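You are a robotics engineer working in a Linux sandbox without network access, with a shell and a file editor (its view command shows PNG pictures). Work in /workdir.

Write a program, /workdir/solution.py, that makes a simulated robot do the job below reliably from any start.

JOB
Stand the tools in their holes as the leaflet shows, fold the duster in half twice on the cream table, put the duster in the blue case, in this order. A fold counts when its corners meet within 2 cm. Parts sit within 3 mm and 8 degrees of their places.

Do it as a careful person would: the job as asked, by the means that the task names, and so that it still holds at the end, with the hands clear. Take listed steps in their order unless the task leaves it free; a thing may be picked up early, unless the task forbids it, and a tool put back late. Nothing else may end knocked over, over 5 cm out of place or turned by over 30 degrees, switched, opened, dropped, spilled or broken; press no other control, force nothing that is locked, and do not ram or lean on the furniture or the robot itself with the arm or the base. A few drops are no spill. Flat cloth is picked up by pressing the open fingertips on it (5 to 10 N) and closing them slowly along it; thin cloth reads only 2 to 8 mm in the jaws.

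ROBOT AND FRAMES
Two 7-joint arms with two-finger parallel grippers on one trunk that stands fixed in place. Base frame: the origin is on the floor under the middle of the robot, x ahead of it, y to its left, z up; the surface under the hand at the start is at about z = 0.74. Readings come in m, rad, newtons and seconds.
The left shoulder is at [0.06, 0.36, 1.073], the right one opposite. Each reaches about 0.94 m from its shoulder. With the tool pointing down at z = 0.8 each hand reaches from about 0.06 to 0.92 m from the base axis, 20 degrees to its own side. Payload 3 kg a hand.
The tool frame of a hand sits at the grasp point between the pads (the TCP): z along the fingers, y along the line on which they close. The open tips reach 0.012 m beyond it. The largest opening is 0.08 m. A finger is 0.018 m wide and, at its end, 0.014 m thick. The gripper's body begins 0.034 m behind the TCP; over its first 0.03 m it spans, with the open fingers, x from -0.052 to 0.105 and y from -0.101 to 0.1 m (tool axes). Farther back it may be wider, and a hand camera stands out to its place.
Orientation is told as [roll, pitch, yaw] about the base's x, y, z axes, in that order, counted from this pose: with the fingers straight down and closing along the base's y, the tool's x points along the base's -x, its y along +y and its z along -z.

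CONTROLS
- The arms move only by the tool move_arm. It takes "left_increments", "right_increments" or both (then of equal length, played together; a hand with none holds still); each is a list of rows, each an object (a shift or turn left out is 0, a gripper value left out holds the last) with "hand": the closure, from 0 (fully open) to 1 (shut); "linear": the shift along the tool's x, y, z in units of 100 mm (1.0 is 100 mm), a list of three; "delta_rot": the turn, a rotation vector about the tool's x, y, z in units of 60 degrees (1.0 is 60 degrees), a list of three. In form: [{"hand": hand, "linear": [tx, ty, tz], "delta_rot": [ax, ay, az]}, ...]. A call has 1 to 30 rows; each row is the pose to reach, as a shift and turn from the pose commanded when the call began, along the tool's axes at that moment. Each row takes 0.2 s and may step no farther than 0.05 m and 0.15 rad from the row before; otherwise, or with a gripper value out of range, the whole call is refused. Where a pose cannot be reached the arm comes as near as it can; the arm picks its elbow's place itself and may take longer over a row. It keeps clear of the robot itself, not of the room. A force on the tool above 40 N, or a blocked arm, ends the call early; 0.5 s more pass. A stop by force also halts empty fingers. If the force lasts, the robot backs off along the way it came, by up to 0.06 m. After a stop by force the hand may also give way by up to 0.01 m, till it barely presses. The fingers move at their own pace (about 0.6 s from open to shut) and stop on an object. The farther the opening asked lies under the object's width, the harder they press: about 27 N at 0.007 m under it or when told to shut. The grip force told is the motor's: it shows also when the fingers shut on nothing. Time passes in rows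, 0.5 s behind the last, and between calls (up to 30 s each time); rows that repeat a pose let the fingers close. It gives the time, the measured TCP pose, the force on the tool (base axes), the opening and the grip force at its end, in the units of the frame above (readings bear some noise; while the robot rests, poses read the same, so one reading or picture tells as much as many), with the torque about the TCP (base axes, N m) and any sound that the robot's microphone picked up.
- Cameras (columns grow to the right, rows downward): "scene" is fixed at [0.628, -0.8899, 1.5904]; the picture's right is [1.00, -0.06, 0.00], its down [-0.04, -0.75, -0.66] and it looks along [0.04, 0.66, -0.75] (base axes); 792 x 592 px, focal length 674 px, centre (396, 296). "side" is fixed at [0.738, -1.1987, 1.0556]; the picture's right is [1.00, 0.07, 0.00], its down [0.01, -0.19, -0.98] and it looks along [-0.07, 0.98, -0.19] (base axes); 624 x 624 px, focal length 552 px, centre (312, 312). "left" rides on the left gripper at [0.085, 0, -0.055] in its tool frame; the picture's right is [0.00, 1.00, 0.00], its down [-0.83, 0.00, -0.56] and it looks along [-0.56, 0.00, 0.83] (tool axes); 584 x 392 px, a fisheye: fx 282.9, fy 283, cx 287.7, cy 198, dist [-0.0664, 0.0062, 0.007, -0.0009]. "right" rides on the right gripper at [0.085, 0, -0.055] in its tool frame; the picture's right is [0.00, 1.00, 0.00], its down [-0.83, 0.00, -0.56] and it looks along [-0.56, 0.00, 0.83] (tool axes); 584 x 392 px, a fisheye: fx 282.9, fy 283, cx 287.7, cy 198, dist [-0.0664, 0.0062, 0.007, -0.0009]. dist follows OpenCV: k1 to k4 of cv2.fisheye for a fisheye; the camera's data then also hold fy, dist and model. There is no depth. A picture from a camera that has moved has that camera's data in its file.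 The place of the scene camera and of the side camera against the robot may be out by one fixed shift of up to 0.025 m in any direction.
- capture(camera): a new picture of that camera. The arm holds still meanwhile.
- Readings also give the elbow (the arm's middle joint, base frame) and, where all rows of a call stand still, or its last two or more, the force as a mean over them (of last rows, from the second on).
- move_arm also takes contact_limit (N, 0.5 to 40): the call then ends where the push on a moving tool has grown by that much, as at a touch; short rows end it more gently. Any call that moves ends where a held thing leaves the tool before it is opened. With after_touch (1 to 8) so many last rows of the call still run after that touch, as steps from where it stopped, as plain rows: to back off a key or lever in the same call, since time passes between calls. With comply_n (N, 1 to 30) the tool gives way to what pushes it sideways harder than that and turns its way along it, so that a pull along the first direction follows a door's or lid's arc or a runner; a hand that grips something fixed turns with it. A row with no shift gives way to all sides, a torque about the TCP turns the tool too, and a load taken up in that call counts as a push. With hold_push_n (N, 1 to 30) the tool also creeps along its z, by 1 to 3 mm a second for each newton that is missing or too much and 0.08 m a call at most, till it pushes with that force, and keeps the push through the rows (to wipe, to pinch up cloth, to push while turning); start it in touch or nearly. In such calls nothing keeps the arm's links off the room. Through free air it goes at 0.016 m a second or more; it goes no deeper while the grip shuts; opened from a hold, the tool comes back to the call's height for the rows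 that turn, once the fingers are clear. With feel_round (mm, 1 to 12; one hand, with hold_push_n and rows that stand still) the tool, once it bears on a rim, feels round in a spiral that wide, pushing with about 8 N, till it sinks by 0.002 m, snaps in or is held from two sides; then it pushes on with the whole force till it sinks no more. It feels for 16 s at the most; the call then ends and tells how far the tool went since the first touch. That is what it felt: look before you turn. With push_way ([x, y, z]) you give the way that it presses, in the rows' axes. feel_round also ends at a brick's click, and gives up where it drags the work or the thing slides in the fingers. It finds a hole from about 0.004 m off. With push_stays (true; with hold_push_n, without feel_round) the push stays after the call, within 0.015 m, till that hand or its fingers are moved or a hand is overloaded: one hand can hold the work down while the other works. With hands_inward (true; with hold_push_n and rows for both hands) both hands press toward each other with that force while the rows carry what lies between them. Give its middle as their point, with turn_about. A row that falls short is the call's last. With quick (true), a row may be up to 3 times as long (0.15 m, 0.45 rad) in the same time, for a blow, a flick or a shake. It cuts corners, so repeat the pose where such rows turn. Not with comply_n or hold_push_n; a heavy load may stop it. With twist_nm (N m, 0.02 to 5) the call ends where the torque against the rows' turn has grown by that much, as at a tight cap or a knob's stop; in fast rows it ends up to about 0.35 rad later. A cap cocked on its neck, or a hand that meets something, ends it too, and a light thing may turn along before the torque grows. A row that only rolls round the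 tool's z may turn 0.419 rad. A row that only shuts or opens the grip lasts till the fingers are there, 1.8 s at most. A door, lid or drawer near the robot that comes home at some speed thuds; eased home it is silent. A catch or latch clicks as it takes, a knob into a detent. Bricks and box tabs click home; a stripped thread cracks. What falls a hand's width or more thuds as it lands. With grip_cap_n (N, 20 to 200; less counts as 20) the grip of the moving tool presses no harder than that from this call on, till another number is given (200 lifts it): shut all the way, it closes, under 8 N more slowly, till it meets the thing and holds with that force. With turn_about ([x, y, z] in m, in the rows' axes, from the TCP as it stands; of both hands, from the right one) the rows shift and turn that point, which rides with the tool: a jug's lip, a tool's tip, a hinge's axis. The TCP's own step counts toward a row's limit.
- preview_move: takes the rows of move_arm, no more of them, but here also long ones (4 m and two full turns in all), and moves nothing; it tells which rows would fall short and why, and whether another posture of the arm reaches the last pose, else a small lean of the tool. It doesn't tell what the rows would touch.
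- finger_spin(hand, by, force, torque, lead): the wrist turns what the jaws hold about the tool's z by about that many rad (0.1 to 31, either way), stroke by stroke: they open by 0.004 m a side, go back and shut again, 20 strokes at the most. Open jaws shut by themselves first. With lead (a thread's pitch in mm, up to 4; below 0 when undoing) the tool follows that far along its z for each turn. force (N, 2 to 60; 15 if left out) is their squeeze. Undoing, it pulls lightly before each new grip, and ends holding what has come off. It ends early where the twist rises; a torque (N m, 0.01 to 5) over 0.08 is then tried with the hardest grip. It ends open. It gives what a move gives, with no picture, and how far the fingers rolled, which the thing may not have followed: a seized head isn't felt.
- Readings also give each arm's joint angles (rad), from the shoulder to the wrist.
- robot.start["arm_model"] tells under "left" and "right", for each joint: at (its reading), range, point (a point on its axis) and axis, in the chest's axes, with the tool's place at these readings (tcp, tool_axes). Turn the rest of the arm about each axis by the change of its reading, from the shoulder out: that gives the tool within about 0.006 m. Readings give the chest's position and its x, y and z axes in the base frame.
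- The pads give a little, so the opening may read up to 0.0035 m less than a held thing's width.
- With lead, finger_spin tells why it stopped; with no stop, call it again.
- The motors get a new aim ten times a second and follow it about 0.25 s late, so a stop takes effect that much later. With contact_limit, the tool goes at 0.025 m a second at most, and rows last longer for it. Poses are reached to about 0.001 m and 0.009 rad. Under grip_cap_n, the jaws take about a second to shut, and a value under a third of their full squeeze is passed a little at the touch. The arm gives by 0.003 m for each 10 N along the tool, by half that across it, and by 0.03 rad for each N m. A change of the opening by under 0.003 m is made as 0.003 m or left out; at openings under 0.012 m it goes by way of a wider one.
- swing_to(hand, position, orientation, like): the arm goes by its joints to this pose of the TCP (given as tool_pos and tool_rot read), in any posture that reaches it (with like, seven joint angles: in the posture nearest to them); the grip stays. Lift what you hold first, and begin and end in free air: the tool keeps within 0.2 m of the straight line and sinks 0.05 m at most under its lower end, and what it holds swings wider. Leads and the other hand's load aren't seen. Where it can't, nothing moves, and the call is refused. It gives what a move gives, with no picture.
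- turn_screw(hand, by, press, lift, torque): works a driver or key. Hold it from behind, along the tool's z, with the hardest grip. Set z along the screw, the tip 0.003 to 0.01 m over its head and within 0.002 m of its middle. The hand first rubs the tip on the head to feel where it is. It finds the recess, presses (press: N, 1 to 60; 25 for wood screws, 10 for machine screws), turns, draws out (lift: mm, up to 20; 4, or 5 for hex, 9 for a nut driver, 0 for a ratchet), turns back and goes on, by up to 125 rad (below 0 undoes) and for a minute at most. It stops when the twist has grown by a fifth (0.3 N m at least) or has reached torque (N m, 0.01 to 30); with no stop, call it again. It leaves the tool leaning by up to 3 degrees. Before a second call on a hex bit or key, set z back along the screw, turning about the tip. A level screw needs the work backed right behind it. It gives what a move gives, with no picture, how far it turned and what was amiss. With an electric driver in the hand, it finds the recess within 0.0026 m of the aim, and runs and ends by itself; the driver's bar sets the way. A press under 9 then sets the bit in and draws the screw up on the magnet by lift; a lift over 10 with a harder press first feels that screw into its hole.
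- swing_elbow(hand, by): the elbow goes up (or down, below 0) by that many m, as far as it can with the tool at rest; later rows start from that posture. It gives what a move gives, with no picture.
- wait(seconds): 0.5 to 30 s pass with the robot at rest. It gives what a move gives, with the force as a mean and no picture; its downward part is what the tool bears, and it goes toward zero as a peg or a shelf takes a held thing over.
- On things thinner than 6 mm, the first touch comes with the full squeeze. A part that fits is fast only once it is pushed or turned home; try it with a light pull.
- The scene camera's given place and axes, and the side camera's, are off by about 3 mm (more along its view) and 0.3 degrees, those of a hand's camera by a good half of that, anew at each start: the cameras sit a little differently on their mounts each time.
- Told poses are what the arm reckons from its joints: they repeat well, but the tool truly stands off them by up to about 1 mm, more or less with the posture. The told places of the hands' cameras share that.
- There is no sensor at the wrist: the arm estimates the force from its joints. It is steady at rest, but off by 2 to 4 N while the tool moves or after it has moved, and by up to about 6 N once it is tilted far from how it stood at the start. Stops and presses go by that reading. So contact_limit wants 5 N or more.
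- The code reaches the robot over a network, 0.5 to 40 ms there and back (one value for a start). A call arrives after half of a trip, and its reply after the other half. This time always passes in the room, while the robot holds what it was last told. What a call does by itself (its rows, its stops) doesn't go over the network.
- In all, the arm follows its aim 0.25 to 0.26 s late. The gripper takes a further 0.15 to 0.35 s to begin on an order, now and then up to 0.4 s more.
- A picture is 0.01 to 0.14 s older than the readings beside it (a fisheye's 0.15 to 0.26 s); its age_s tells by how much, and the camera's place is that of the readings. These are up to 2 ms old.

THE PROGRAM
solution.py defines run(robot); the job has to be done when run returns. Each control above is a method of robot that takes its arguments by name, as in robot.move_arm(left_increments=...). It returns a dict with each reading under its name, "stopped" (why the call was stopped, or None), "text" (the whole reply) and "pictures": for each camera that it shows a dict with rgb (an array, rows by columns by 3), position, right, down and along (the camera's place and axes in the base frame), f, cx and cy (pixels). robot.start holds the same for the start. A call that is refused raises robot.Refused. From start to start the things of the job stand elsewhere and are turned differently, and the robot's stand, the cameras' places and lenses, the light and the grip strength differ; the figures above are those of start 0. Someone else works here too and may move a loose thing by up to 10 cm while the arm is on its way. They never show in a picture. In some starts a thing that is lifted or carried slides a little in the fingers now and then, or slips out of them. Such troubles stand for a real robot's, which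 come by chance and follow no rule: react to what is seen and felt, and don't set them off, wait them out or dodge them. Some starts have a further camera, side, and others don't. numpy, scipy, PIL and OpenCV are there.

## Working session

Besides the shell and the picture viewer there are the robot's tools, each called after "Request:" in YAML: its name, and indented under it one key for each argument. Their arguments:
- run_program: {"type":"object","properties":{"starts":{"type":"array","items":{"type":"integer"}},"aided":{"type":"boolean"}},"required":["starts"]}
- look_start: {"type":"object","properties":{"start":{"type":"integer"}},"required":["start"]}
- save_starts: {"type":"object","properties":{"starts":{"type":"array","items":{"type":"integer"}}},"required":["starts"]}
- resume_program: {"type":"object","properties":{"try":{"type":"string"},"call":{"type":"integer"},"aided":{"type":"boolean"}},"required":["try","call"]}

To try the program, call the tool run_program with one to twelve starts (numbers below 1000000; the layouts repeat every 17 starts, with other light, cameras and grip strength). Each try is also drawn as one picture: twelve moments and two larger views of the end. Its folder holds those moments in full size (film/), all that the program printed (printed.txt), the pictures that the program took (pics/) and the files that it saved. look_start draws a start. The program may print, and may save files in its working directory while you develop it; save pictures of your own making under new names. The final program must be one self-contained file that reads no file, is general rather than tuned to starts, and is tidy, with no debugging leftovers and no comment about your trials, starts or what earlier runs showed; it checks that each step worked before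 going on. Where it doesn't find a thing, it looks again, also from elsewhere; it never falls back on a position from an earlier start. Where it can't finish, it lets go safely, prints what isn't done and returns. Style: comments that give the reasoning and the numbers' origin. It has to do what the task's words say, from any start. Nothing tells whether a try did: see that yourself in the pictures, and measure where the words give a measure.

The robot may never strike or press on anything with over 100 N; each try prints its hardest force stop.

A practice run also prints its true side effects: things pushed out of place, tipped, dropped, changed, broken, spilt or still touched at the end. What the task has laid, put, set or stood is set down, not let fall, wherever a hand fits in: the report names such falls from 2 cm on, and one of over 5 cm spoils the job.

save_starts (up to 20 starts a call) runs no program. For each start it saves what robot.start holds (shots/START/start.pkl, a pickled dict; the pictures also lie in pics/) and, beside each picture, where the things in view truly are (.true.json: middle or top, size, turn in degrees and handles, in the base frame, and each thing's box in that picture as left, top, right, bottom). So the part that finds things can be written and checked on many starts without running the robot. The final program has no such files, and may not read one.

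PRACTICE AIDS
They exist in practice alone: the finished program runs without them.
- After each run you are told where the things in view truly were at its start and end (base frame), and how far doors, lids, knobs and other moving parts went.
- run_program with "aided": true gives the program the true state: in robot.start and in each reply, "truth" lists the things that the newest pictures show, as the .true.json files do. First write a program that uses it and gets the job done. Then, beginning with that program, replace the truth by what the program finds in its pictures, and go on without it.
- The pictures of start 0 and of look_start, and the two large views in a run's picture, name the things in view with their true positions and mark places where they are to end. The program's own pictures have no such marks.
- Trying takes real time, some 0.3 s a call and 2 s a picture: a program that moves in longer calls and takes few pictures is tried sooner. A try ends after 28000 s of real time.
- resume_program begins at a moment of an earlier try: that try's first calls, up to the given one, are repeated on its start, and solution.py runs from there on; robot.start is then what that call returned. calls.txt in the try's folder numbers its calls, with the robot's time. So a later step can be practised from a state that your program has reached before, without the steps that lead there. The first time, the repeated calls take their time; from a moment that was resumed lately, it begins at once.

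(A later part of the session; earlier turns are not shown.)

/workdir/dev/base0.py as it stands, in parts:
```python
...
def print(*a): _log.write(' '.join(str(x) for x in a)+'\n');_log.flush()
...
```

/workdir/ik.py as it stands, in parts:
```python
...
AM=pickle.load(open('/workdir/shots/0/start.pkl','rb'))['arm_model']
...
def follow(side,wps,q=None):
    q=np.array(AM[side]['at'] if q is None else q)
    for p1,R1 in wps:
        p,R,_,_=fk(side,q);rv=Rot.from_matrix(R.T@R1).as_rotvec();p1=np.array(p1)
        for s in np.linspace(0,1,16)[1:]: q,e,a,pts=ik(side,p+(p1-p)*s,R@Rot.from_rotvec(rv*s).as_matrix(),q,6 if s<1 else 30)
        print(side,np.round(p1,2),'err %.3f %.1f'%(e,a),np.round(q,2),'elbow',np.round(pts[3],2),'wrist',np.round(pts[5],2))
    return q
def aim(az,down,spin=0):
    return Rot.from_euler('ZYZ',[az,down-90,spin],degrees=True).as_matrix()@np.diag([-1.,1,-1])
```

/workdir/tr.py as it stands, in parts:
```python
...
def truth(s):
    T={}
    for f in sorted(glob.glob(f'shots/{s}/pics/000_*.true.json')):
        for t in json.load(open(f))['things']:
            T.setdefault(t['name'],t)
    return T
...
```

View /workdir/v/a.png

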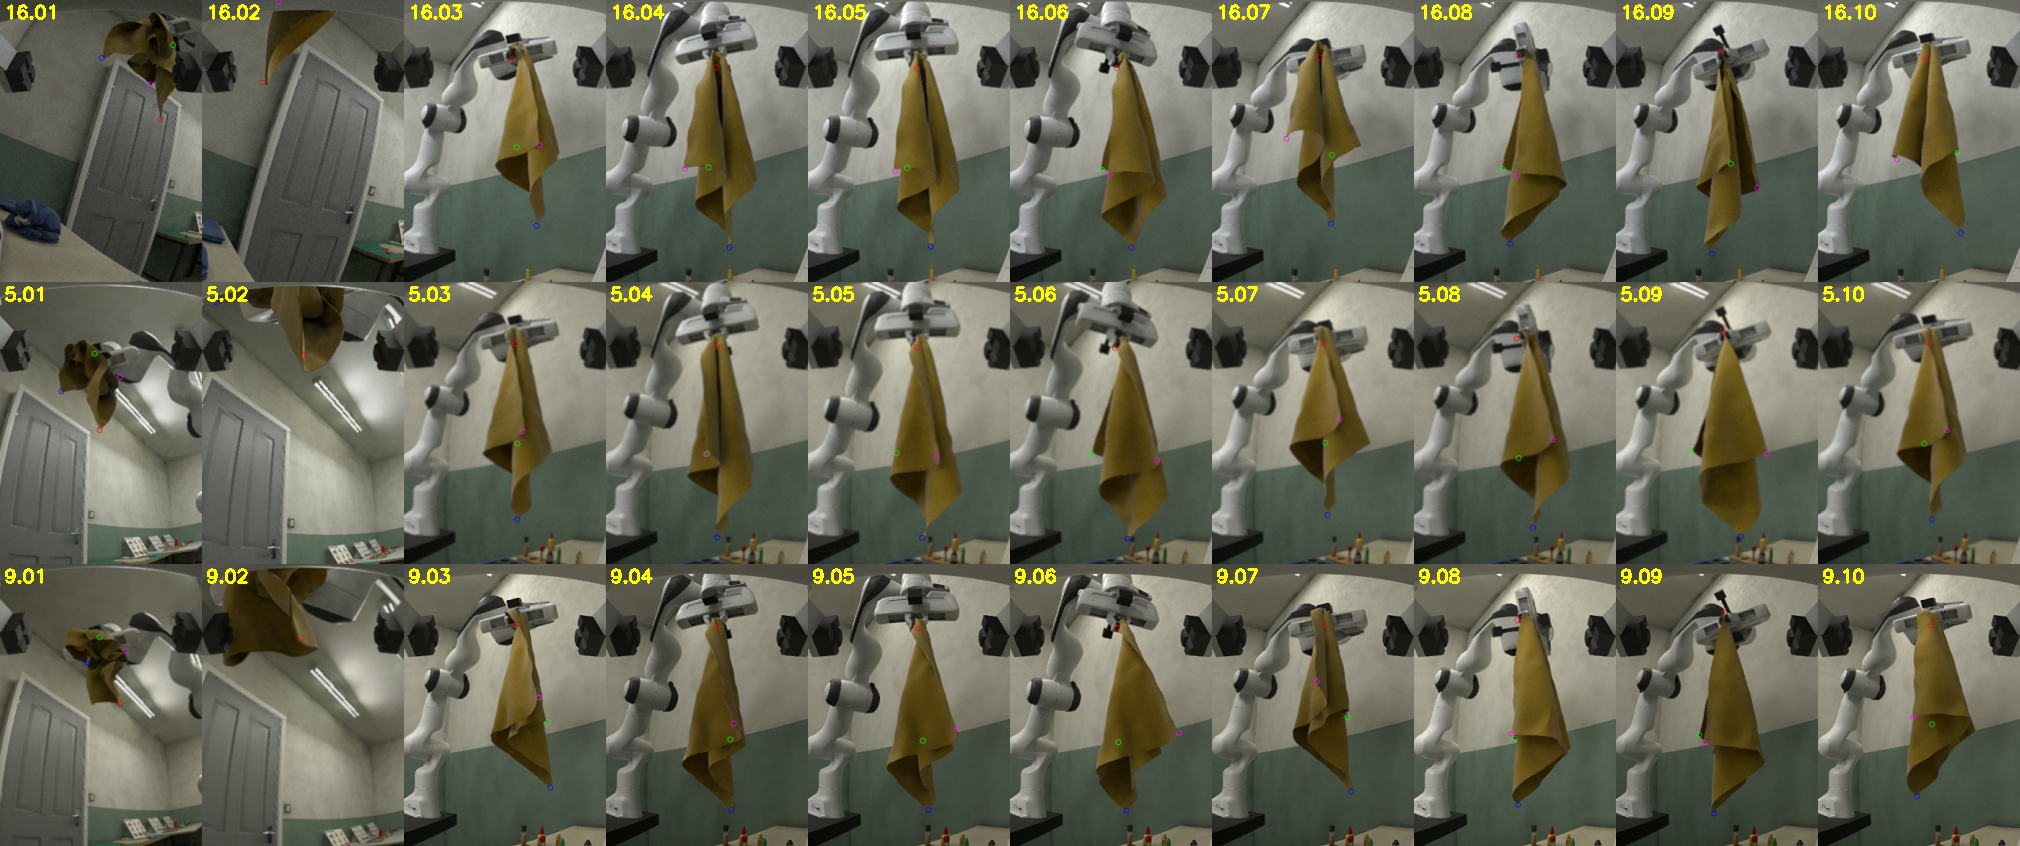

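```bash
cd /workdir; ls; cat dev/base0.py; cat dev/e1.py
```

```text
dev
geo.py
ik.py
looks.py
mont.py
pics
runs
shots
show.sh
snaps.py
solution.py
start0
tr.py
v
import time, pickle
import numpy as np, cv2
from scipy.spatial.transform import Rotation as Rot
R0=np.diag([-1.,1,-1])
def rpy(r,p,y): return Rot.from_euler('xyz',[r,p,y]).as_matrix()@R0
def ori(yaw,pitch=0,roll=0): return rpy(np.radians(roll),np.radians(pitch),np.radians(yaw))
VERB=False
_log=open('log.txt','w')
def print(*a): _log.write(' '.join(str(x) for x in a)+'\n');_log.flush()
SH={'right':np.array([0.06,-0.36,1.073]),'left':np.array([0.06,0.36,1.073])}
def stretch(p,R,side='right'):
    z=R[:,2];d=np.array(p)-0.207*z-SH[side];a=d@z
    return np.hypot(a,np.linalg.norm(d-a*z)-0.088)
def lean(p,R,side='right',lim=0.70):
    r=np.array(p)-SH[side];ax=np.array([r[1],-r[0],0]);ax/=np.linalg.norm(ax)
    for a in range(0,70,2):
        R1=Rot.from_rotvec(ax*np.radians(a)).as_matrix()@R
        if stretch(p,R1,side)<lim: break
    return R1
class Arm:
    def __init__(s,robot,side):
        s.r=robot;s.side=side;s.last=robot.start
        if side+'_tool_pos' not in robot.start: s.last=robot.wait(seconds=0.5)
        s.take(s.last);s.cp,s.cR=s.p.copy(),s.R.copy()
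    def take(s,o):
        s.last=o;s.p=np.array(o[s.side+'_tool_pos']);s.R=rpy(*o[s.side+'_tool_rot']);s.w=o[s.side+'_width'];s.F=np.array(o[s.side+'_ft_force']);s.q=o[s.side+'_joint angles']
    def rows(s,wps,step=0.045,astep=0.14):
        rows=[];p,R=s.cp,s.cR
        for w in wps:
            p1=p if w[0] is None else np.array(w[0],float);R1=R if w[1] is None else w[1];h=w[2] if len(w)>2 else None
            rv=Rot.from_matrix(R.T@R1).as_rotvec()
            n=max(1,int(np.ceil(np.linalg.norm(p1-p)/step)),int(np.ceil(np.linalg.norm(rv)/astep)),w[3] if len(w)>3 else 1)
            for i in range(1,n+1): rows.append((p+(p1-p)*i/n,R@Rot.from_rotvec(rv*i/n).as_matrix(),h))
            p,R=p1,R1
        return rows
    def inc(s,part):
        inc=[]
        for p,R,h in part:
            d={'linear':(s.cR.T@(p-s.cp)*10).tolist(),'delta_rot':(Rot.from_matrix(s.cR.T@R).as_rotvec()/np.radians(60)).tolist()}
            if h is not None: d['hand']=float(h)
            inc.append(d)
        return inc
    def after(s,o,part,kw):
        s.take(o);e=s.p-part[-1][0];ae=np.degrees(np.linalg.norm(Rot.from_matrix(s.R.T@part[-1][1]).as_rotvec()))
        bad=np.linalg.norm(e)>0.008 or ae>2
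        if VERB or (bad and not kw) or (o['stopped'] and 'contact_limit' not in kw): print(f"[{o['time']:.1f}] {s.side} n={len(part)} p={s.p} err={np.round(e*1000,1)} aerr={ae:.2f} w={s.w} F={s.F} stop={str(o['stopped'])[:90]}")
        if o['stopped'] or 'hold_push_n' in kw or bad: s.cp,s.cR=s.p.copy(),s.R.copy()
        else: s.cp,s.cR=part[-1][0],part[-1][1]
    def path(s,wps,step=0.045,astep=0.14,**kw):
        rows=s.rows(wps,step,astep)
        while rows:
            part,rows=rows[:30],rows[30:]
            o=s.r.move_arm(**{s.side+'_increments':s.inc(part)},**kw);s.after(o,part,kw)
            if o['stopped'] or np.linalg.norm(s.p-part[-1][0])>0.02: break
        return o
    def go(s,p=None,R=None,h=None,n=1,**kw): return s.path([(p,R,h,n)],**kw)
    def pic(s,cam=None):
        cam=cam or s.side;o=s.r.capture(camera=cam);s.o=o;return o['pictures'][cam]
def both(A,wa,B,wb,**kw):
    ra,rb=A.rows(wa),B.rows(wb);n=max(len(ra),len(rb));ra+=ra[-1:]*(n-len(ra));rb+=rb[-1:]*(n-len(rb))
    for i in range(0,n,30):
        o=A.r.move_arm(**{A.side+'_increments':A.inc(ra[i:i+30]),B.side+'_increments':B.inc(rb[i:i+30])},**kw);A.after(o,ra[i:i+30],kw);B.after(o,rb[i:i+30],kw)
def tru(o): return {t['name']:t for t in o['truth']}
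def unit(v): v=np.array(v,float);return v/np.linalg.norm(v)
def P(xy,z): return np.array([xy[0],xy[1],z])
def yaw_for(close,near=0):
    y=np.degrees(np.arctan2(close[1],close[0]))-90
    return (y-near+90)%180-90+near


def pinch(A,xy,close,op=0.03,push=7,R=None):
    h=1-op/0.08
    if R is None:
        R=ori(yaw_for(close))
        if stretch(P(xy,0.755),R,A.side)>0.708:
            d=np.array(xy)-SH[A.side][:2];R=lean(P(xy,0.755),ori(np.degrees(np.arctan2(d[1],d[0]))),A.side,0.708)
    A.path([(P(A.cp,max(A.cp[2],0.81)),None),(P(xy,0.81),R,h),(P(xy,0.768),None,h)])
    A.go(P(xy,0.745),contact_limit=6);z=A.p[2];w0=A.w
    n=int(np.ceil((op-0.013)/0.0032));way=(A.cR.T@[0,0,-1.]).tolist()
    A.path([(None,None,h,2)]+[(None,None,1-x/0.08) for x in np.linspace(op,0.013,n+1)[1:]]+[(None,None,1-0.013/0.08,1),(None,None,1,3)],hold_push_n=push,push_way=way)
    if A.last['stopped']: A.path([(None,None,1,3)],hold_push_n=push,push_way=way)
    print('pinch',np.round(xy,3),'z',z,A.p[2],'w',w0,A.w,'F',A.F)
    return A.w
def look(A,c):
    r=np.array(c)-SH['right'][:2];az=np.degrees(np.arctan2(r[1],r[0]));p=SH['right'][:2]+unit(r)*min(np.linalg.norm(r)-0.06,0.70)
    A.path([(P(A.cp,max(A.cp[2],0.82)),None),(P(p,0.99),ori(az,15),0.0)]);im=A.pic();d=tru(A.o)['duster'];print(d['own_corners'],d['lies_open'],{k:v for k,v in d.items() if k not in('name','centre','corners','top_z','own_corners','lies_open')})
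    k=globals().setdefault('K',[0]);k[0]+=1
    pickle.dump((im,d),open(f'look{k[0]:02d}.pkl','wb'))
    return d
def aim(az,down,spin=0): return Rot.from_euler('ZYZ',[az,down-90,spin],degrees=True).as_matrix()@R0
def snap(A,cam=None,tag=''):
    im=A.pic(cam);d=tru(A.o).get('duster');k=globals().setdefault('KS',[0]);k[0]+=1
    pickle.dump((im,d),open(f'snap{k[0]:02d}{tag}.pkl','wb'));print('snap',k[0],tag,d and d['own_corners']);return d
def run(robot):
    T=tru(robot.start)
    A=Arm(robot,'right');L=Arm(robot,'left')
    m=np.array(T['duster']['centre'][:2])
    H=np.array([0.55,-0.14])
    both(A,[(P(m,0.86),ori(0),0.2)],L,[(P(H+[0.03,0.25],1.05),aim(-100,0),0)])
    A.path([(P(m,0.79),None),(P(m,0.762),None,None,3),(None,None,1,2)]);print(A.w)
    A.path([(P(m,1.15),None),(P(H,1.33),aim(60,60))]);robot.wait(seconds=2)
    d=snap(L);C=np.array(d['own_corners']);i=np.argmin(C[:,2]);g=C[i]+[0,0,0.017]
    z=aim(-100,0)[:,2]
    L.path([(g-0.1*z,None),(g+0.003*z,None,None,4)]);snap(L);L.go(h=1,n=2);print('L',L.w)
    A.go(h=0,n=2);A.go(P(H+[0,-0.2],1.33))
    Rv=aim(100,15,0)
    both(A,[(P(H+[0.03,-0.26],1.05),Rv)],L,[(P(H,1.30),aim(-100,45))]);robot.wait(seconds=2)
    snap(A)
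    for az in(-100,-50,0):
        L.go(P(H,1.28),aim(az,90));robot.wait(seconds=1.5);snap(A)
    for sp in(0,90,170):
        L.go(P(H,1.30),aim(-100,30,sp));robot.wait(seconds=1.5);snap(A)
    L.go(P(H,1.30),aim(-100,45,0));robot.wait(seconds=1.5);snap(A)
```

```bash
cd /workdir; cat geo.py tr.py mont.py looks.py snaps.py ik.py; ls runs; ls shots/0 shots/0/pics; cat shots/0/pics/*scene*.true.json | head -150
```

```text
import numpy as np,cv2
def project(c,P):
    P=np.asarray(P,float); d=P-np.asarray(c['position'])
    x=d@np.asarray(c['right']);y=d@np.asarray(c['down']);z=d@np.asarray(c['along'])
    if c.get('model')=='fisheye':
        r=np.hypot(x,y)+1e-12;t=np.arctan2(r,z);k=c['dist'];t2=t*t
        td=t*(1+t2*(k[0]+t2*(k[1]+t2*(k[2]+t2*k[3]))))
        return np.stack([c['cx']+c['f']*td*x/r,c['cy']+c['fy']*td*y/r],-1)
    z=np.maximum(z,1e-6)
    return np.stack([c['cx']+c['f']*x/z,c['cy']+c['f']*y/z],-1)
def ortho(c,z,x0,x1,y0,y1,res):
    xs=np.arange(x1,x0,-res);ys=np.arange(y1,y0,-res)
    X,Y=np.meshgrid(xs,ys,indexing='ij')
    uv=project(c,np.stack([X,Y,np.full_like(X,z)],-1)).astype(np.float32)
    return cv2.remap(c['rgb'],uv[...,0],uv[...,1],cv2.INTER_LINEAR)
import json,glob,pickle,numpy as np
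def truth(s):
    T={}
    for f in sorted(glob.glob(f'shots/{s}/pics/000_*.true.json')):
        for t in json.load(open(f))['things']:
            T.setdefault(t['name'],t)
    return T
def start(s): return pickle.load(open(f'shots/{s}/start.pkl','rb'))
import sys,cv2,numpy as np
def mont(files,cols,scale,out,labels=None):
    ims=[cv2.imread(f) if isinstance(f,str) else f for f in files]
    ims=[cv2.resize(i,None,fx=scale,fy=scale,interpolation=cv2.INTER_AREA if scale<1 else cv2.INTER_CUBIC) for i in ims]
    h=max(i.shape[0] for i in ims);w=max(i.shape[1] for i in ims)
    rows=(len(ims)+cols-1)//cols
    M=np.zeros((rows*h,cols*w,3),np.uint8)
    for k,i in enumerate(ims):
        if labels: cv2.putText(i,str(labels[k]),(4,18),0,0.6,(0,255,255),2)
        M[k//cols*h:k//cols*h+i.shape[0],k%cols*w:k%cols*w+i.shape[1]]=i
    cv2.imwrite(out,M)
if __name__=='__main__':
    import os
    mont(sys.argv[4:],int(sys.argv[2]),float(sys.argv[3]),sys.argv[1],[os.path.basename(f)[:-4] for f in sys.argv[4:]])
import sys,glob,pickle,os
from geo import *;from mont import mont
def lastruns(n): 
    r=sorted(glob.glob('runs/*'),key=lambda f:(int(f.split('/')[1].split('_')[0]),f));k=r[-1].split('_')[0]
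    return [f for f in r if f.startswith(k+'_')] if n==0 else r[-n:]
if __name__=='__main__':
    cols=int(sys.argv[1]);res=float(sys.argv[2]);ims=[];lab=[]
    for d in (sys.argv[3:] or lastruns(0)):
        fs=sorted(glob.glob(d+'/**/look*.pkl',recursive=True))
        for f in fs:
            im,t=pickle.load(open(f,'rb'));c=t['centre'];H=0.22
            o=ortho(im,0.743,c[0]-H,c[0]+H,c[1]-H,c[1]+H,res)[...,::-1].copy()
            for k,p in enumerate(t['own_corners']):
                q=im['position']+(np.array(p)-im['position'])*(0.743-im['position'][2])/(p[2]-im['position'][2])
                cv2.circle(o,(int((c[1]+H-q[1])/res),int((c[0]+H-q[0])/res)),3,[(0,0,255),(0,255,0),(255,0,0),(255,0,255)][k],-1)
            ims.append(o);lab.append(d.split('start')[1]+'.'+os.path.basename(f)[4:6]+' %.2f'%t['lies_open'])
    mont(ims,cols,1,'v/a.png',lab)
import sys,glob,pickle,os
from geo import *;from mont import mont
from looks import lastruns
cols=int(sys.argv[1]);sc=float(sys.argv[2]);crop=eval(sys.argv[3]);ims=[];lab=[]
for d in (sys.argv[4:] or lastruns(0)):
    for f in (sorted(glob.glob(d+'/snap*.pkl')) if os.path.isdir(d) else [d]):
        im,t=pickle.load(open(f,'rb'));o=im['rgb'][...,::-1].copy()
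        if t:
            for k,p in enumerate(project(im,t['own_corners'])): cv2.circle(o,(int(p[0]),int(p[1])),4,[(0,0,255),(0,255,0),(255,0,0),(255,0,255)][k],1)
        if o.shape[0]!=392: o=cv2.resize(o,(int(392*o.shape[1]/o.shape[0]),392))
        elif crop: o=o[crop[1]:crop[3],crop[0]:crop[2]]
        if im['down'][2]>0.3: o=o[::-1,::-1]
        ims.append(o.copy());lab.append(f.split('start')[1].split('/')[0]+'.'+os.path.basename(f)[4:-4])
mont(ims,cols,sc,'v/a.png',lab)
import numpy as np,pickle
from scipy.spatial.transform import Rotation as Rot
AM=pickle.load(open('/workdir/shots/0/start.pkl','rb'))['arm_model']
CH=np.array([0,0,1.0729])
def fk(side,q):
    m=AM[side];R=np.eye(3);t=np.zeros(3);pts=[];ax=[]
    for i in range(7):
        p=np.array(m['point'][i]);a=np.array(m['axis'][i]);pts.append(R@p+t+CH);ax.append(R@a)
        Q=Rot.from_rotvec(a*(q[i]-m['at'][i])).as_matrix();t=t+R@(p-Q@p);R=R@Q
    return R@np.array(m['tcp'])+t+CH,R@np.array(m['tool_axes']).T,np.array(pts),np.array(ax)
def ik(side,p,R,q,it=30):
    q=np.array(q,float);rg=np.array(AM[side]['range']);mid=rg.mean(1);hw=(rg[:,1]-rg[:,0])/2
    for _ in range(it):
        p0,R0,pts,ax=fk(side,q);e=np.r_[p-p0,0.3*Rot.from_matrix(R@R0.T).as_rotvec()]
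        J=np.vstack([np.cross(ax,p0-pts).T,0.3*ax.T]);Jp=J.T@np.linalg.inv(J@J.T+1e-4*np.eye(6))
        g=-0.05*((q-mid)/hw)**7
        q=np.clip(q+np.clip(Jp@e+(np.eye(7)-Jp@J)@g,-.2,.2),rg[:,0],rg[:,1])
    p0,R0,pts,ax=fk(side,q)
    return q,np.linalg.norm(p-p0),np.degrees(np.linalg.norm(Rot.from_matrix(R@R0.T).as_rotvec())),pts
def follow(side,wps,q=None):
    q=np.array(AM[side]['at'] if q is None else q)
    for p1,R1 in wps:
        p,R,_,_=fk(side,q);rv=Rot.from_matrix(R.T@R1).as_rotvec();p1=np.array(p1)
        for s in np.linspace(0,1,16)[1:]: q,e,a,pts=ik(side,p+(p1-p)*s,R@Rot.from_rotvec(rv*s).as_matrix(),q,6 if s<1 else 30)
        print(side,np.round(p1,2),'err %.3f %.1f'%(e,a),np.round(q,2),'elbow',np.round(pts[3],2),'wrist',np.round(pts[5],2))
    return q
def aim(az,down,spin=0):
    return Rot.from_euler('ZYZ',[az,down-90,spin],degrees=True).as_matrix()@np.diag([-1.,1,-1])
002_start0
003_start0
004_start16
004_start4
005_start16
005_start3
005_start5
005_start8
006_start8
007_start8
008_start16
008_start8
009_start16
010_start16
010_start5
010_start9
shots/0:
pics
start.pkl

shots/0/pics:
000_left.json
000_left.png
000_left.true.json
000_right.json
000_right.png
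000_right.true.json
000_scene.json
000_scene.png
000_scene.true.json
000_side.json
000_side.png
000_side.true.json
{"time_s": 0.0, "things": [{"name": "blue case", "centre": [0.539, -0.242, 0.753], "size": [0.192, 0.24, 0.026], "yaw": 122.0, "tilt": 0, "foot_top_z": [0.74, 0.766], "box": [205, 269, 400, 427]}, {"name": "oiler", "centre": [0.638, 0.034, 0.778], "size": [0.023, 0.023, 0.076], "yaw": -115.0, "tilt": 0, "foot_top_z": [0.74, 0.816], "box": [356, 193, 370, 229]}, {"name": "drill chuck", "centre": [0.712, -0.083, 0.766], "size": [0.019, 0.019, 0.052], "yaw": 164.0, "tilt": 0, "foot_top_z": [0.74, 0.792], "box": [402, 246, 414, 273]}, {"name": "brass arbor", "centre": [0.765, -0.104, 0.767], "size": [0.015, 0.015, 0.054], "yaw": 131.0, "tilt": 0, "foot_top_z": [0.74, 0.794], "box": [434, 254, 445, 280]}, {"name": "chip brush", "centre": [0.583, -0.033, 0.787], "size": [0.014, 0.014, 0.082], "yaw": -45.0, "tilt": 0, "foot_top_z": [0.746, 0.828], "box": [325, 212, 336, 248]}, {"name": "marking crayon", "centre": [0.677, -0.127, 0.781], "size": [0.01, 0.01, 0.07], "yaw": -45.0, "tilt": 0, "foot_top_z": [0.746, 0.816], "box": [385, 257, 391, 285]}, {"name": "tommy bar", "centre": [0.631, -0.081, 0.778], "size": [0.014, 0.014, 0.064], "yaw": -45.0, "tilt": 0, "foot_top_z": [0.746, 0.81], "box": [355, 240, 364, 265]}, {"name": "duster", "centre": [0.742, -0.396, 0.761], "corners": [[0.664, -0.352, 0.743], [0.694, -0.443, 0.76], [0.805, -0.469, 0.742], [0.752, -0.294, 0.741]], "top_z": 0.819, "own_corners": [[0.752, -0.294, 0.741], [0.797, -0.377, 0.741], [0.753, -0.467, 0.789], [0.679, -0.347, 0.75]], "lies_open": 0.22, "box": [383, 366, 503, 471]}, {"name": "cream table", "top": [0.993, -0.47, 0.74], "size": [1.29, 0.628], "yaw": -45.0}, {"name": "blue case inside",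 "top": [0.558, -0.23, 0.744], "size": [0.182, 0.184], "yaw": 122.0}, {"name": "tool block", "centre": [0.641, -0.091, 0.749], "size": [0.192, 0.048, 0.018], "yaw": -45.0, "tilt": 0, "foot_top_z": [0.74, 0.758], "box": [317, 234, 418, 310]}]}
```

View /workdir/start0/pics/000_scene.png

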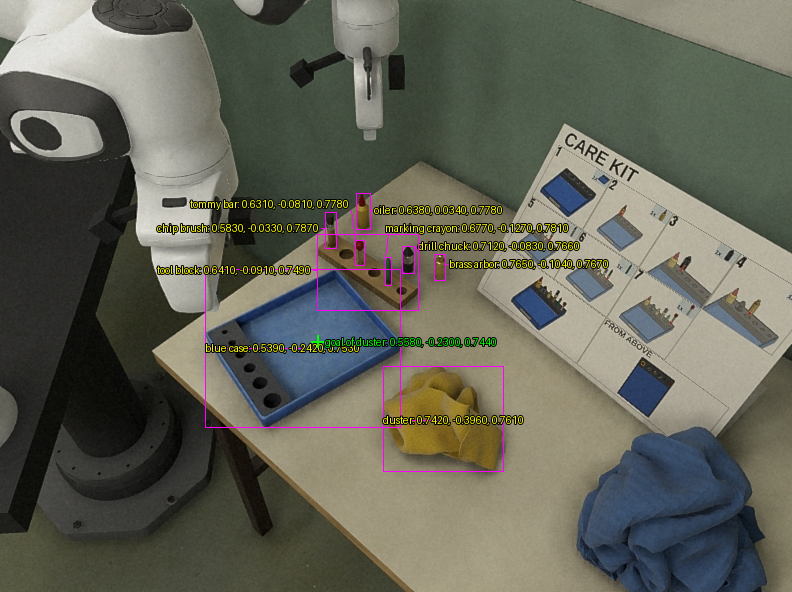

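```bash
cd /workdir; python3 - <<'E'
from tr import *
import numpy as np
U=np.array([1,-1])/2**.5;V=np.array([1,1])/2**.5
for s in range(17):
    T=truth(s);c=np.array(T['cream table']['top'][:2]);o=c-.645*U-.314*V
    f=lambda p:np.round([(np.array(p[:2])-o)@U,(np.array(p[:2])-o)@V],2).tolist()
    print(s,'L',f([.06,.36]),'R',f([.06,-.36]),'case',f(T['blue case']['centre']),round((T['blue case']['yaw']+45)%360),'blk',f(T['tool block']['centre']),'dus',f(T['duster']['centre']),[f(T[k]['centre']) for k in('oiler','drill chuck','brass arbor') if k in T])
E
```

```text
0 L [-0.6, 0.24] R [-0.09, -0.27] case [0.16, 0.15] 167 blk [0.13, 0.33] dus [0.42, 0.19] [[0.04, 0.42], [0.17, 0.39], [0.22, 0.41]]
1 L [-0.55, 0.19] R [-0.04, -0.32] case [0.19, 0.17] 258 blk [0.13, 0.33] dus [0.42, 0.19] [[0.11, 0.39], [0.18, 0.39], [0.05, 0.42]]
2 L [-0.55, 0.24] R [-0.04, -0.27] case [0.22, 0.15] 107 blk [0.15, 0.36] dus [0.41, 0.19] [[0.03, 0.39], [0.22, 0.41], [0.02, 0.51]]
3 L [-0.5, 0.29] R [0.01, -0.22] case [0.18, 0.17] 76 blk [0.16, 0.33] dus [0.37, 0.2] [[0.14, 0.38], [0.03, 0.33], [0.03, 0.51]]
4 L [-0.55, 0.29] R [-0.04, -0.22] case [0.15, 0.14] 359 blk [0.11, 0.33] dus [0.35, 0.18] [[0.07, 0.33], [0.17, 0.38], [0.19, 0.33]]
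5 L [-0.45, 0.14] R [0.06, -0.37] case [0.14, 0.16] 6 blk [0.13, 0.33] dus [0.36, 0.24] [[0.03, 0.47], [0.15, 0.33], [0.21, 0.39]]
6 L [-0.5, 0.29] R [0.01, -0.22] case [0.2, 0.13] 102 blk [0.13, 0.33] dus [0.4, 0.25] [[0.06, 0.29], [0.21, 0.39], [0.17, 0.28]]
7 L [-0.5, 0.14] R [0.01, -0.37] case [0.14, 0.12] 269 blk [0.16, 0.37] dus [0.42, 0.19] [[0.19, 0.26], [0.05, 0.3], [0.02, 0.35]]
8 L [-0.5, 0.29] R [0.01, -0.22] case [0.19, 0.14] 188 blk [0.14, 0.38] dus [0.39, 0.2] [[0.03, 0.28], [0.11, 0.3], [0.21, 0.34]]
9 L [-0.5, 0.19] R [0.01, -0.32] case [0.15, 0.14] 10 blk [0.13, 0.33] dus [0.42, 0.19] [[0.06, 0.38], [0.21, 0.39], [0.12, 0.39]]
10 L [-0.55, 0.24] R [-0.04, -0.27] case [0.18, 0.15] 169 blk [0.13, 0.33] dus [0.42, 0.19] [[0.08, 0.33], [0.2, 0.39], [0.11, 0.38]]
11 L [-0.45, 0.14] R [0.06, -0.37] case [0.14, 0.15] 356 blk [0.13, 0.33] dus [0.38, 0.24] [[0.03, 0.42], [0.15, 0.33], [0.19, 0.39]]
12 L [-0.55, 0.24] R [-0.04, -0.27] case [0.22, 0.13] 73 blk [0.13, 0.33] dus [0.42, 0.18] [[0.09, 0.38], [0.01, 0.52], [0.07, 0.29]]
13 L [-0.5, 0.29] R [0.01, -0.22] case [0.18, 0.13] 266 blk [0.15, 0.37] dus [0.36, 0.21] [[0.01, 0.34], [0.12, 0.29], [0.08, 0.28]]
14 L [-0.55, 0.14] R [-0.04, -0.37] case [0.18, 0.17] 355 blk [0.13, 0.33] dus [0.39, 0.18] [[0.04, 0.4], [0.1, 0.39], [0.04, 0.16]]
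15 L [-0.5, 0.24] R [0.01, -0.27] case [0.16, 0.12] 92 blk [0.14, 0.33] dus [0.38, 0.16] [[0.12, 0.27], [0.06, 0.27], [0.18, 0.27]]
16 L [-0.5, 0.29] R [0.01, -0.22] case [0.18, 0.16] 269 blk [0.14, 0.31] dus [0.38, 0.24] [[0.19, 0.39], [0.11, 0.38], [0.01, 0.48]]
```

```bash
cd /workdir; cat > /tmp/t.py <<'E'
from ik import *
from tr import *
print(np.round(AM['left']['range'],2).tolist());print(np.round(AM['right']['range'],2).tolist())
U=np.array([1,-1,0])/2**.5;V=np.array([1,1,0])/2**.5
for d in(.78,.82,.86,.9):
  for z in(.95,1.05):
    follow('left',[(np.array([.06,.36,z])+d*U,aim(-45,0))])
for s in(0,3,5):
    T=truth(s);o=np.r_[T['cream table']['top'][:2],0]-.645*U-.314*V
    W=lambda u,v,z:o+u*U+v*V+[0,0,z]
    print(s,o)
    follow('left',[(W(.0,.2,1.05),aim(-45,70)),(W(0,0,.76),aim(-45,80)),(W(0,.28,.76),aim(-45,90))])
    follow('right',[(W(.28,.2,1.05),aim(-45,90)),(W(.28,0,.76),aim(-45,90)),(W(.28,0.,.76),aim(135,80)),(W(.28,.2,1.05),aim(135,80)),(W(.0,.28,.76),aim(45,90)),(W(.1,.0,.76),aim(45,90))])
E
PYTHONPATH=. python3 /tmp/t.py
```

```text
[[-2.86, 2.86], [-1.73, 1.73], [-2.86, 2.86], [0.1, 3.04], [-2.86, 2.86], [-0.58, 3.12], [-3.65, 2.08]]
[[-2.86, 2.86], [-1.73, 1.73], [-2.86, 2.86], [0.1, 3.04], [-2.86, 2.86], [-0.58, 3.12], [-3.65, 2.08]]
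left [ 0.61 -0.19  0.95] err 0.089 22.7 [ 1.59  1.67 -1.33  1.73  0.29 -0.58  1.31] elbow [0.13 0.05 1.02] wrist [0.51 0.03 0.93]
left [ 0.61 -0.19  1.05] err 0.096 24.4 [ 1.46  1.08 -0.99  1.82  0.04 -0.58  0.81] elbow [0.16 0.07 1.18] wrist [0.5  0.02 0.99]
left [ 0.64 -0.22  0.95] err 0.069 17.6 [ 1.44  1.59 -1.23  1.48  0.28 -0.58  1.12] elbow [0.18 0.06 1.04] wrist [ 0.54 -0.01  0.91]
left [ 0.64 -0.22  1.05] err 0.069 17.6 [ 1.35  1.14 -0.93  1.58  0.04 -0.58  0.79] elbow [0.19 0.07 1.16] wrist [ 0.53 -0.02  0.99]
left [ 0.67 -0.25  0.95] err 0.041 10.4 [ 1.24  1.54 -1.06  1.16  0.28 -0.58  0.88] elbow [0.23 0.08 1.04] wrist [ 0.57 -0.05  0.89]
left [ 0.67 -0.25  1.05] err 0.038 9.8 [ 1.22  1.21 -0.87  1.3   0.04 -0.58  0.77] elbow [0.23 0.09 1.13] wrist [ 0.56 -0.06  0.99]
left [ 0.7  -0.28  0.95] err 0.025 1.6 [ 0.98  1.73 -1.29  0.53  0.55 -0.45  0.82] elbow [0.3  0.15 1.  ] wrist [ 0.6  -0.09  0.91]
left [ 0.7  -0.28  1.05] err 0.000 0.0 [ 1.05  1.34 -0.79  0.92  0.05 -0.57  0.72] elbow [0.27 0.11 1.09] wrist [ 0.59 -0.09  0.98]
0 [ 0.3148846  -0.23594766  0.        ]
left [ 0.46 -0.09  1.05] err 0.000 0.0 [ 0.59  0.04  0.27  2.19 -0.07  0.56  0.12] elbow [0.13 0.29 1.39] wrist [0.36 0.02 1.21]
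left [ 0.31 -0.24  0.76] err 0.000 0.0 [ 1.01  0.75  0.15  1.89 -0.44  0.37  0.72] elbow [0.2  0.12 1.25] wrist [ 0.28 -0.12  0.95]
left [ 0.51 -0.04  0.76] err 0.000 0.0 [ 0.45  0.7   0.25  1.97 -0.33  0.51  0.16] elbow [0.29 0.23 1.26] wrist [0.46 0.03 0.97]
right [ 0.65 -0.29  1.05] err 0.000 0.0 [-0.    0.17  0.12  1.91 -0.02  1.07  0.91] elbow [ 0.19 -0.35  1.37] wrist [ 0.57 -0.3   1.26]
right [ 0.51 -0.43  0.76] err 0.000 0.0 [-0.18  0.44  0.01  2.49 -0.02  0.22  0.64] elbow [ 0.27 -0.4   1.32] wrist [ 0.43 -0.42  0.97]
right [ 0.51 -0.43  0.76] err 0.000 0.0 [-1.1   0.68  0.79  2.35 -0.76  0.59 -2.04] elbow [ 0.22 -0.55  1.28] wrist [ 0.45 -0.49  0.97]
right [ 0.65 -0.29  1.05] err 0.000 0.0 [-0.95  0.52  1.2   1.79 -0.35  1.27 -2.  ] elbow [ 0.23 -0.46  1.33] wrist [ 0.6  -0.35  1.26]
right [ 0.51 -0.04  0.76] err 0.000 0.0 [ 0.1   0.67  0.47  2.12 -0.64  0.49  0.27] elbow [ 0.31 -0.3   1.27] wrist [ 0.47 -0.11  0.97]
right [ 0.39 -0.31  0.76] err 0.000 0.0 [-0.27  0.32  0.2   2.79 -1.02  0.07  0.15] elbow [ 0.23 -0.39  1.35] wrist [ 0.33 -0.38  0.97]
3 [ 0.2088846  -0.20094766  0.        ]
left [ 0.35 -0.06  1.05] err 0.000 0.0 [ 0.69 -0.23  0.29  2.49 -0.    0.53  0.2 ] elbow [0.05 0.34 1.4 ] wrist [0.25 0.06 1.21]
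left [ 0.21 -0.2   0.76] err 0.000 0.0 [ 1.05  0.64  0.21  2.12 -0.71  0.3   1.09] elbow [0.17 0.13 1.28] wrist [ 0.21 -0.09  0.96]
left [ 0.41 -0.    0.76] err 0.000 0.0 [ 0.38  0.54  0.35  2.32 -0.54  0.35  0.41] elbow [0.26 0.25 1.3 ] wrist [0.37 0.08 0.97]
right [ 0.55 -0.26  1.05] err 0.000 0.0 [-0.04 -0.12  0.24  2.27  0.04  1.    0.97] elbow [ 0.1  -0.34  1.4 ] wrist [ 0.46 -0.27  1.26]
right [ 0.41 -0.4   0.76] err 0.000 0.0 [-0.16  0.3   0.01  2.82 -0.15  0.02  0.78] elbow [ 0.23 -0.39  1.35] wrist [ 0.32 -0.4   0.97]
right [ 0.41 -0.4   0.76] err 0.000 0.0 [-1.33  0.61  0.91  2.66 -1.04  0.49 -1.82] elbow [ 0.18 -0.56  1.3 ] wrist [ 0.36 -0.47  0.97]
right [ 0.55 -0.26  1.05] err 0.000 0.0 [-1.46  0.53  1.75  2.17 -0.39  1.19 -1.85] elbow [ 0.16 -0.5   1.35] wrist [ 0.5  -0.33  1.26]
right [ 0.41 -0.    0.76] err 0.000 0.0 [ 0.25  0.57  0.46  2.32 -0.69  0.38  0.51] elbow [ 0.28 -0.27  1.3 ] wrist [ 0.38 -0.09  0.97]
right [ 0.28 -0.27  0.76] err 0.000 0.0 [ 0.1   0.3  -0.06  2.83 -1.97 -0.02  1.23] elbow [ 0.23 -0.35  1.35] wrist [ 0.32 -0.35  0.97]
5 [ 0.2798846  -0.05894766  0.        ]
left [0.42 0.08 1.05] err 0.000 0.0 [ 0.55 -0.4   0.1   2.66  0.17  0.54 -0.26] elbow [0.02 0.38 1.4 ] wrist [0.3  0.17 1.22]
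left [ 0.28 -0.06  0.76] err 0.000 0.0 [ 0.97  0.48 -0.    2.47 -0.82  0.04  1.  ] elbow [0.18 0.18 1.32] wrist [0.27 0.05 0.96]
left [0.48 0.14 0.76] err 0.000 0.0 [ 0.03  0.5   0.36  2.41 -0.6   0.31  0.14] elbow [0.28 0.33 1.31] wrist [0.42 0.21 0.97]
right [ 0.62 -0.12  1.05] err 0.000 0.0 [ 0.15  0.21  0.29  1.86 -0.07  1.08  1.24] elbow [ 0.2  -0.32  1.37] wrist [ 0.54 -0.15  1.26]
right [ 0.48 -0.26  0.76] err 0.000 0.0 [ 0.14  0.4   0.07  2.58 -0.17  0.17  1.15] elbow [ 0.26 -0.33  1.33] wrist [ 0.4  -0.29  0.97]
right [ 0.48 -0.26  0.76] err 0.000 0.0 [-0.86  0.71  0.88  2.45 -0.93  0.53 -1.56] elbow [ 0.27 -0.51  1.28] wrist [ 0.44 -0.35  0.96]
right [ 0.62 -0.12  1.05] err 0.000 0.0 [-0.7   0.63  1.29  1.77 -0.46  1.25 -1.65] elbow [ 0.27 -0.43  1.32] wrist [ 0.58 -0.2   1.26]
right [0.48 0.14 0.76] err 0.000 0.0 [ 0.38  0.89  0.53  1.74 -0.66  0.7   0.48] elbow [ 0.31 -0.21  1.22] wrist [0.45 0.06 0.97]
right [ 0.35 -0.13  0.76] err 0.000 0.0 [ 0.08  0.39  0.38  2.68 -0.95  0.17  0.6 ] elbow [ 0.25 -0.31  1.34] wrist [ 0.33 -0.22  0.97]
```

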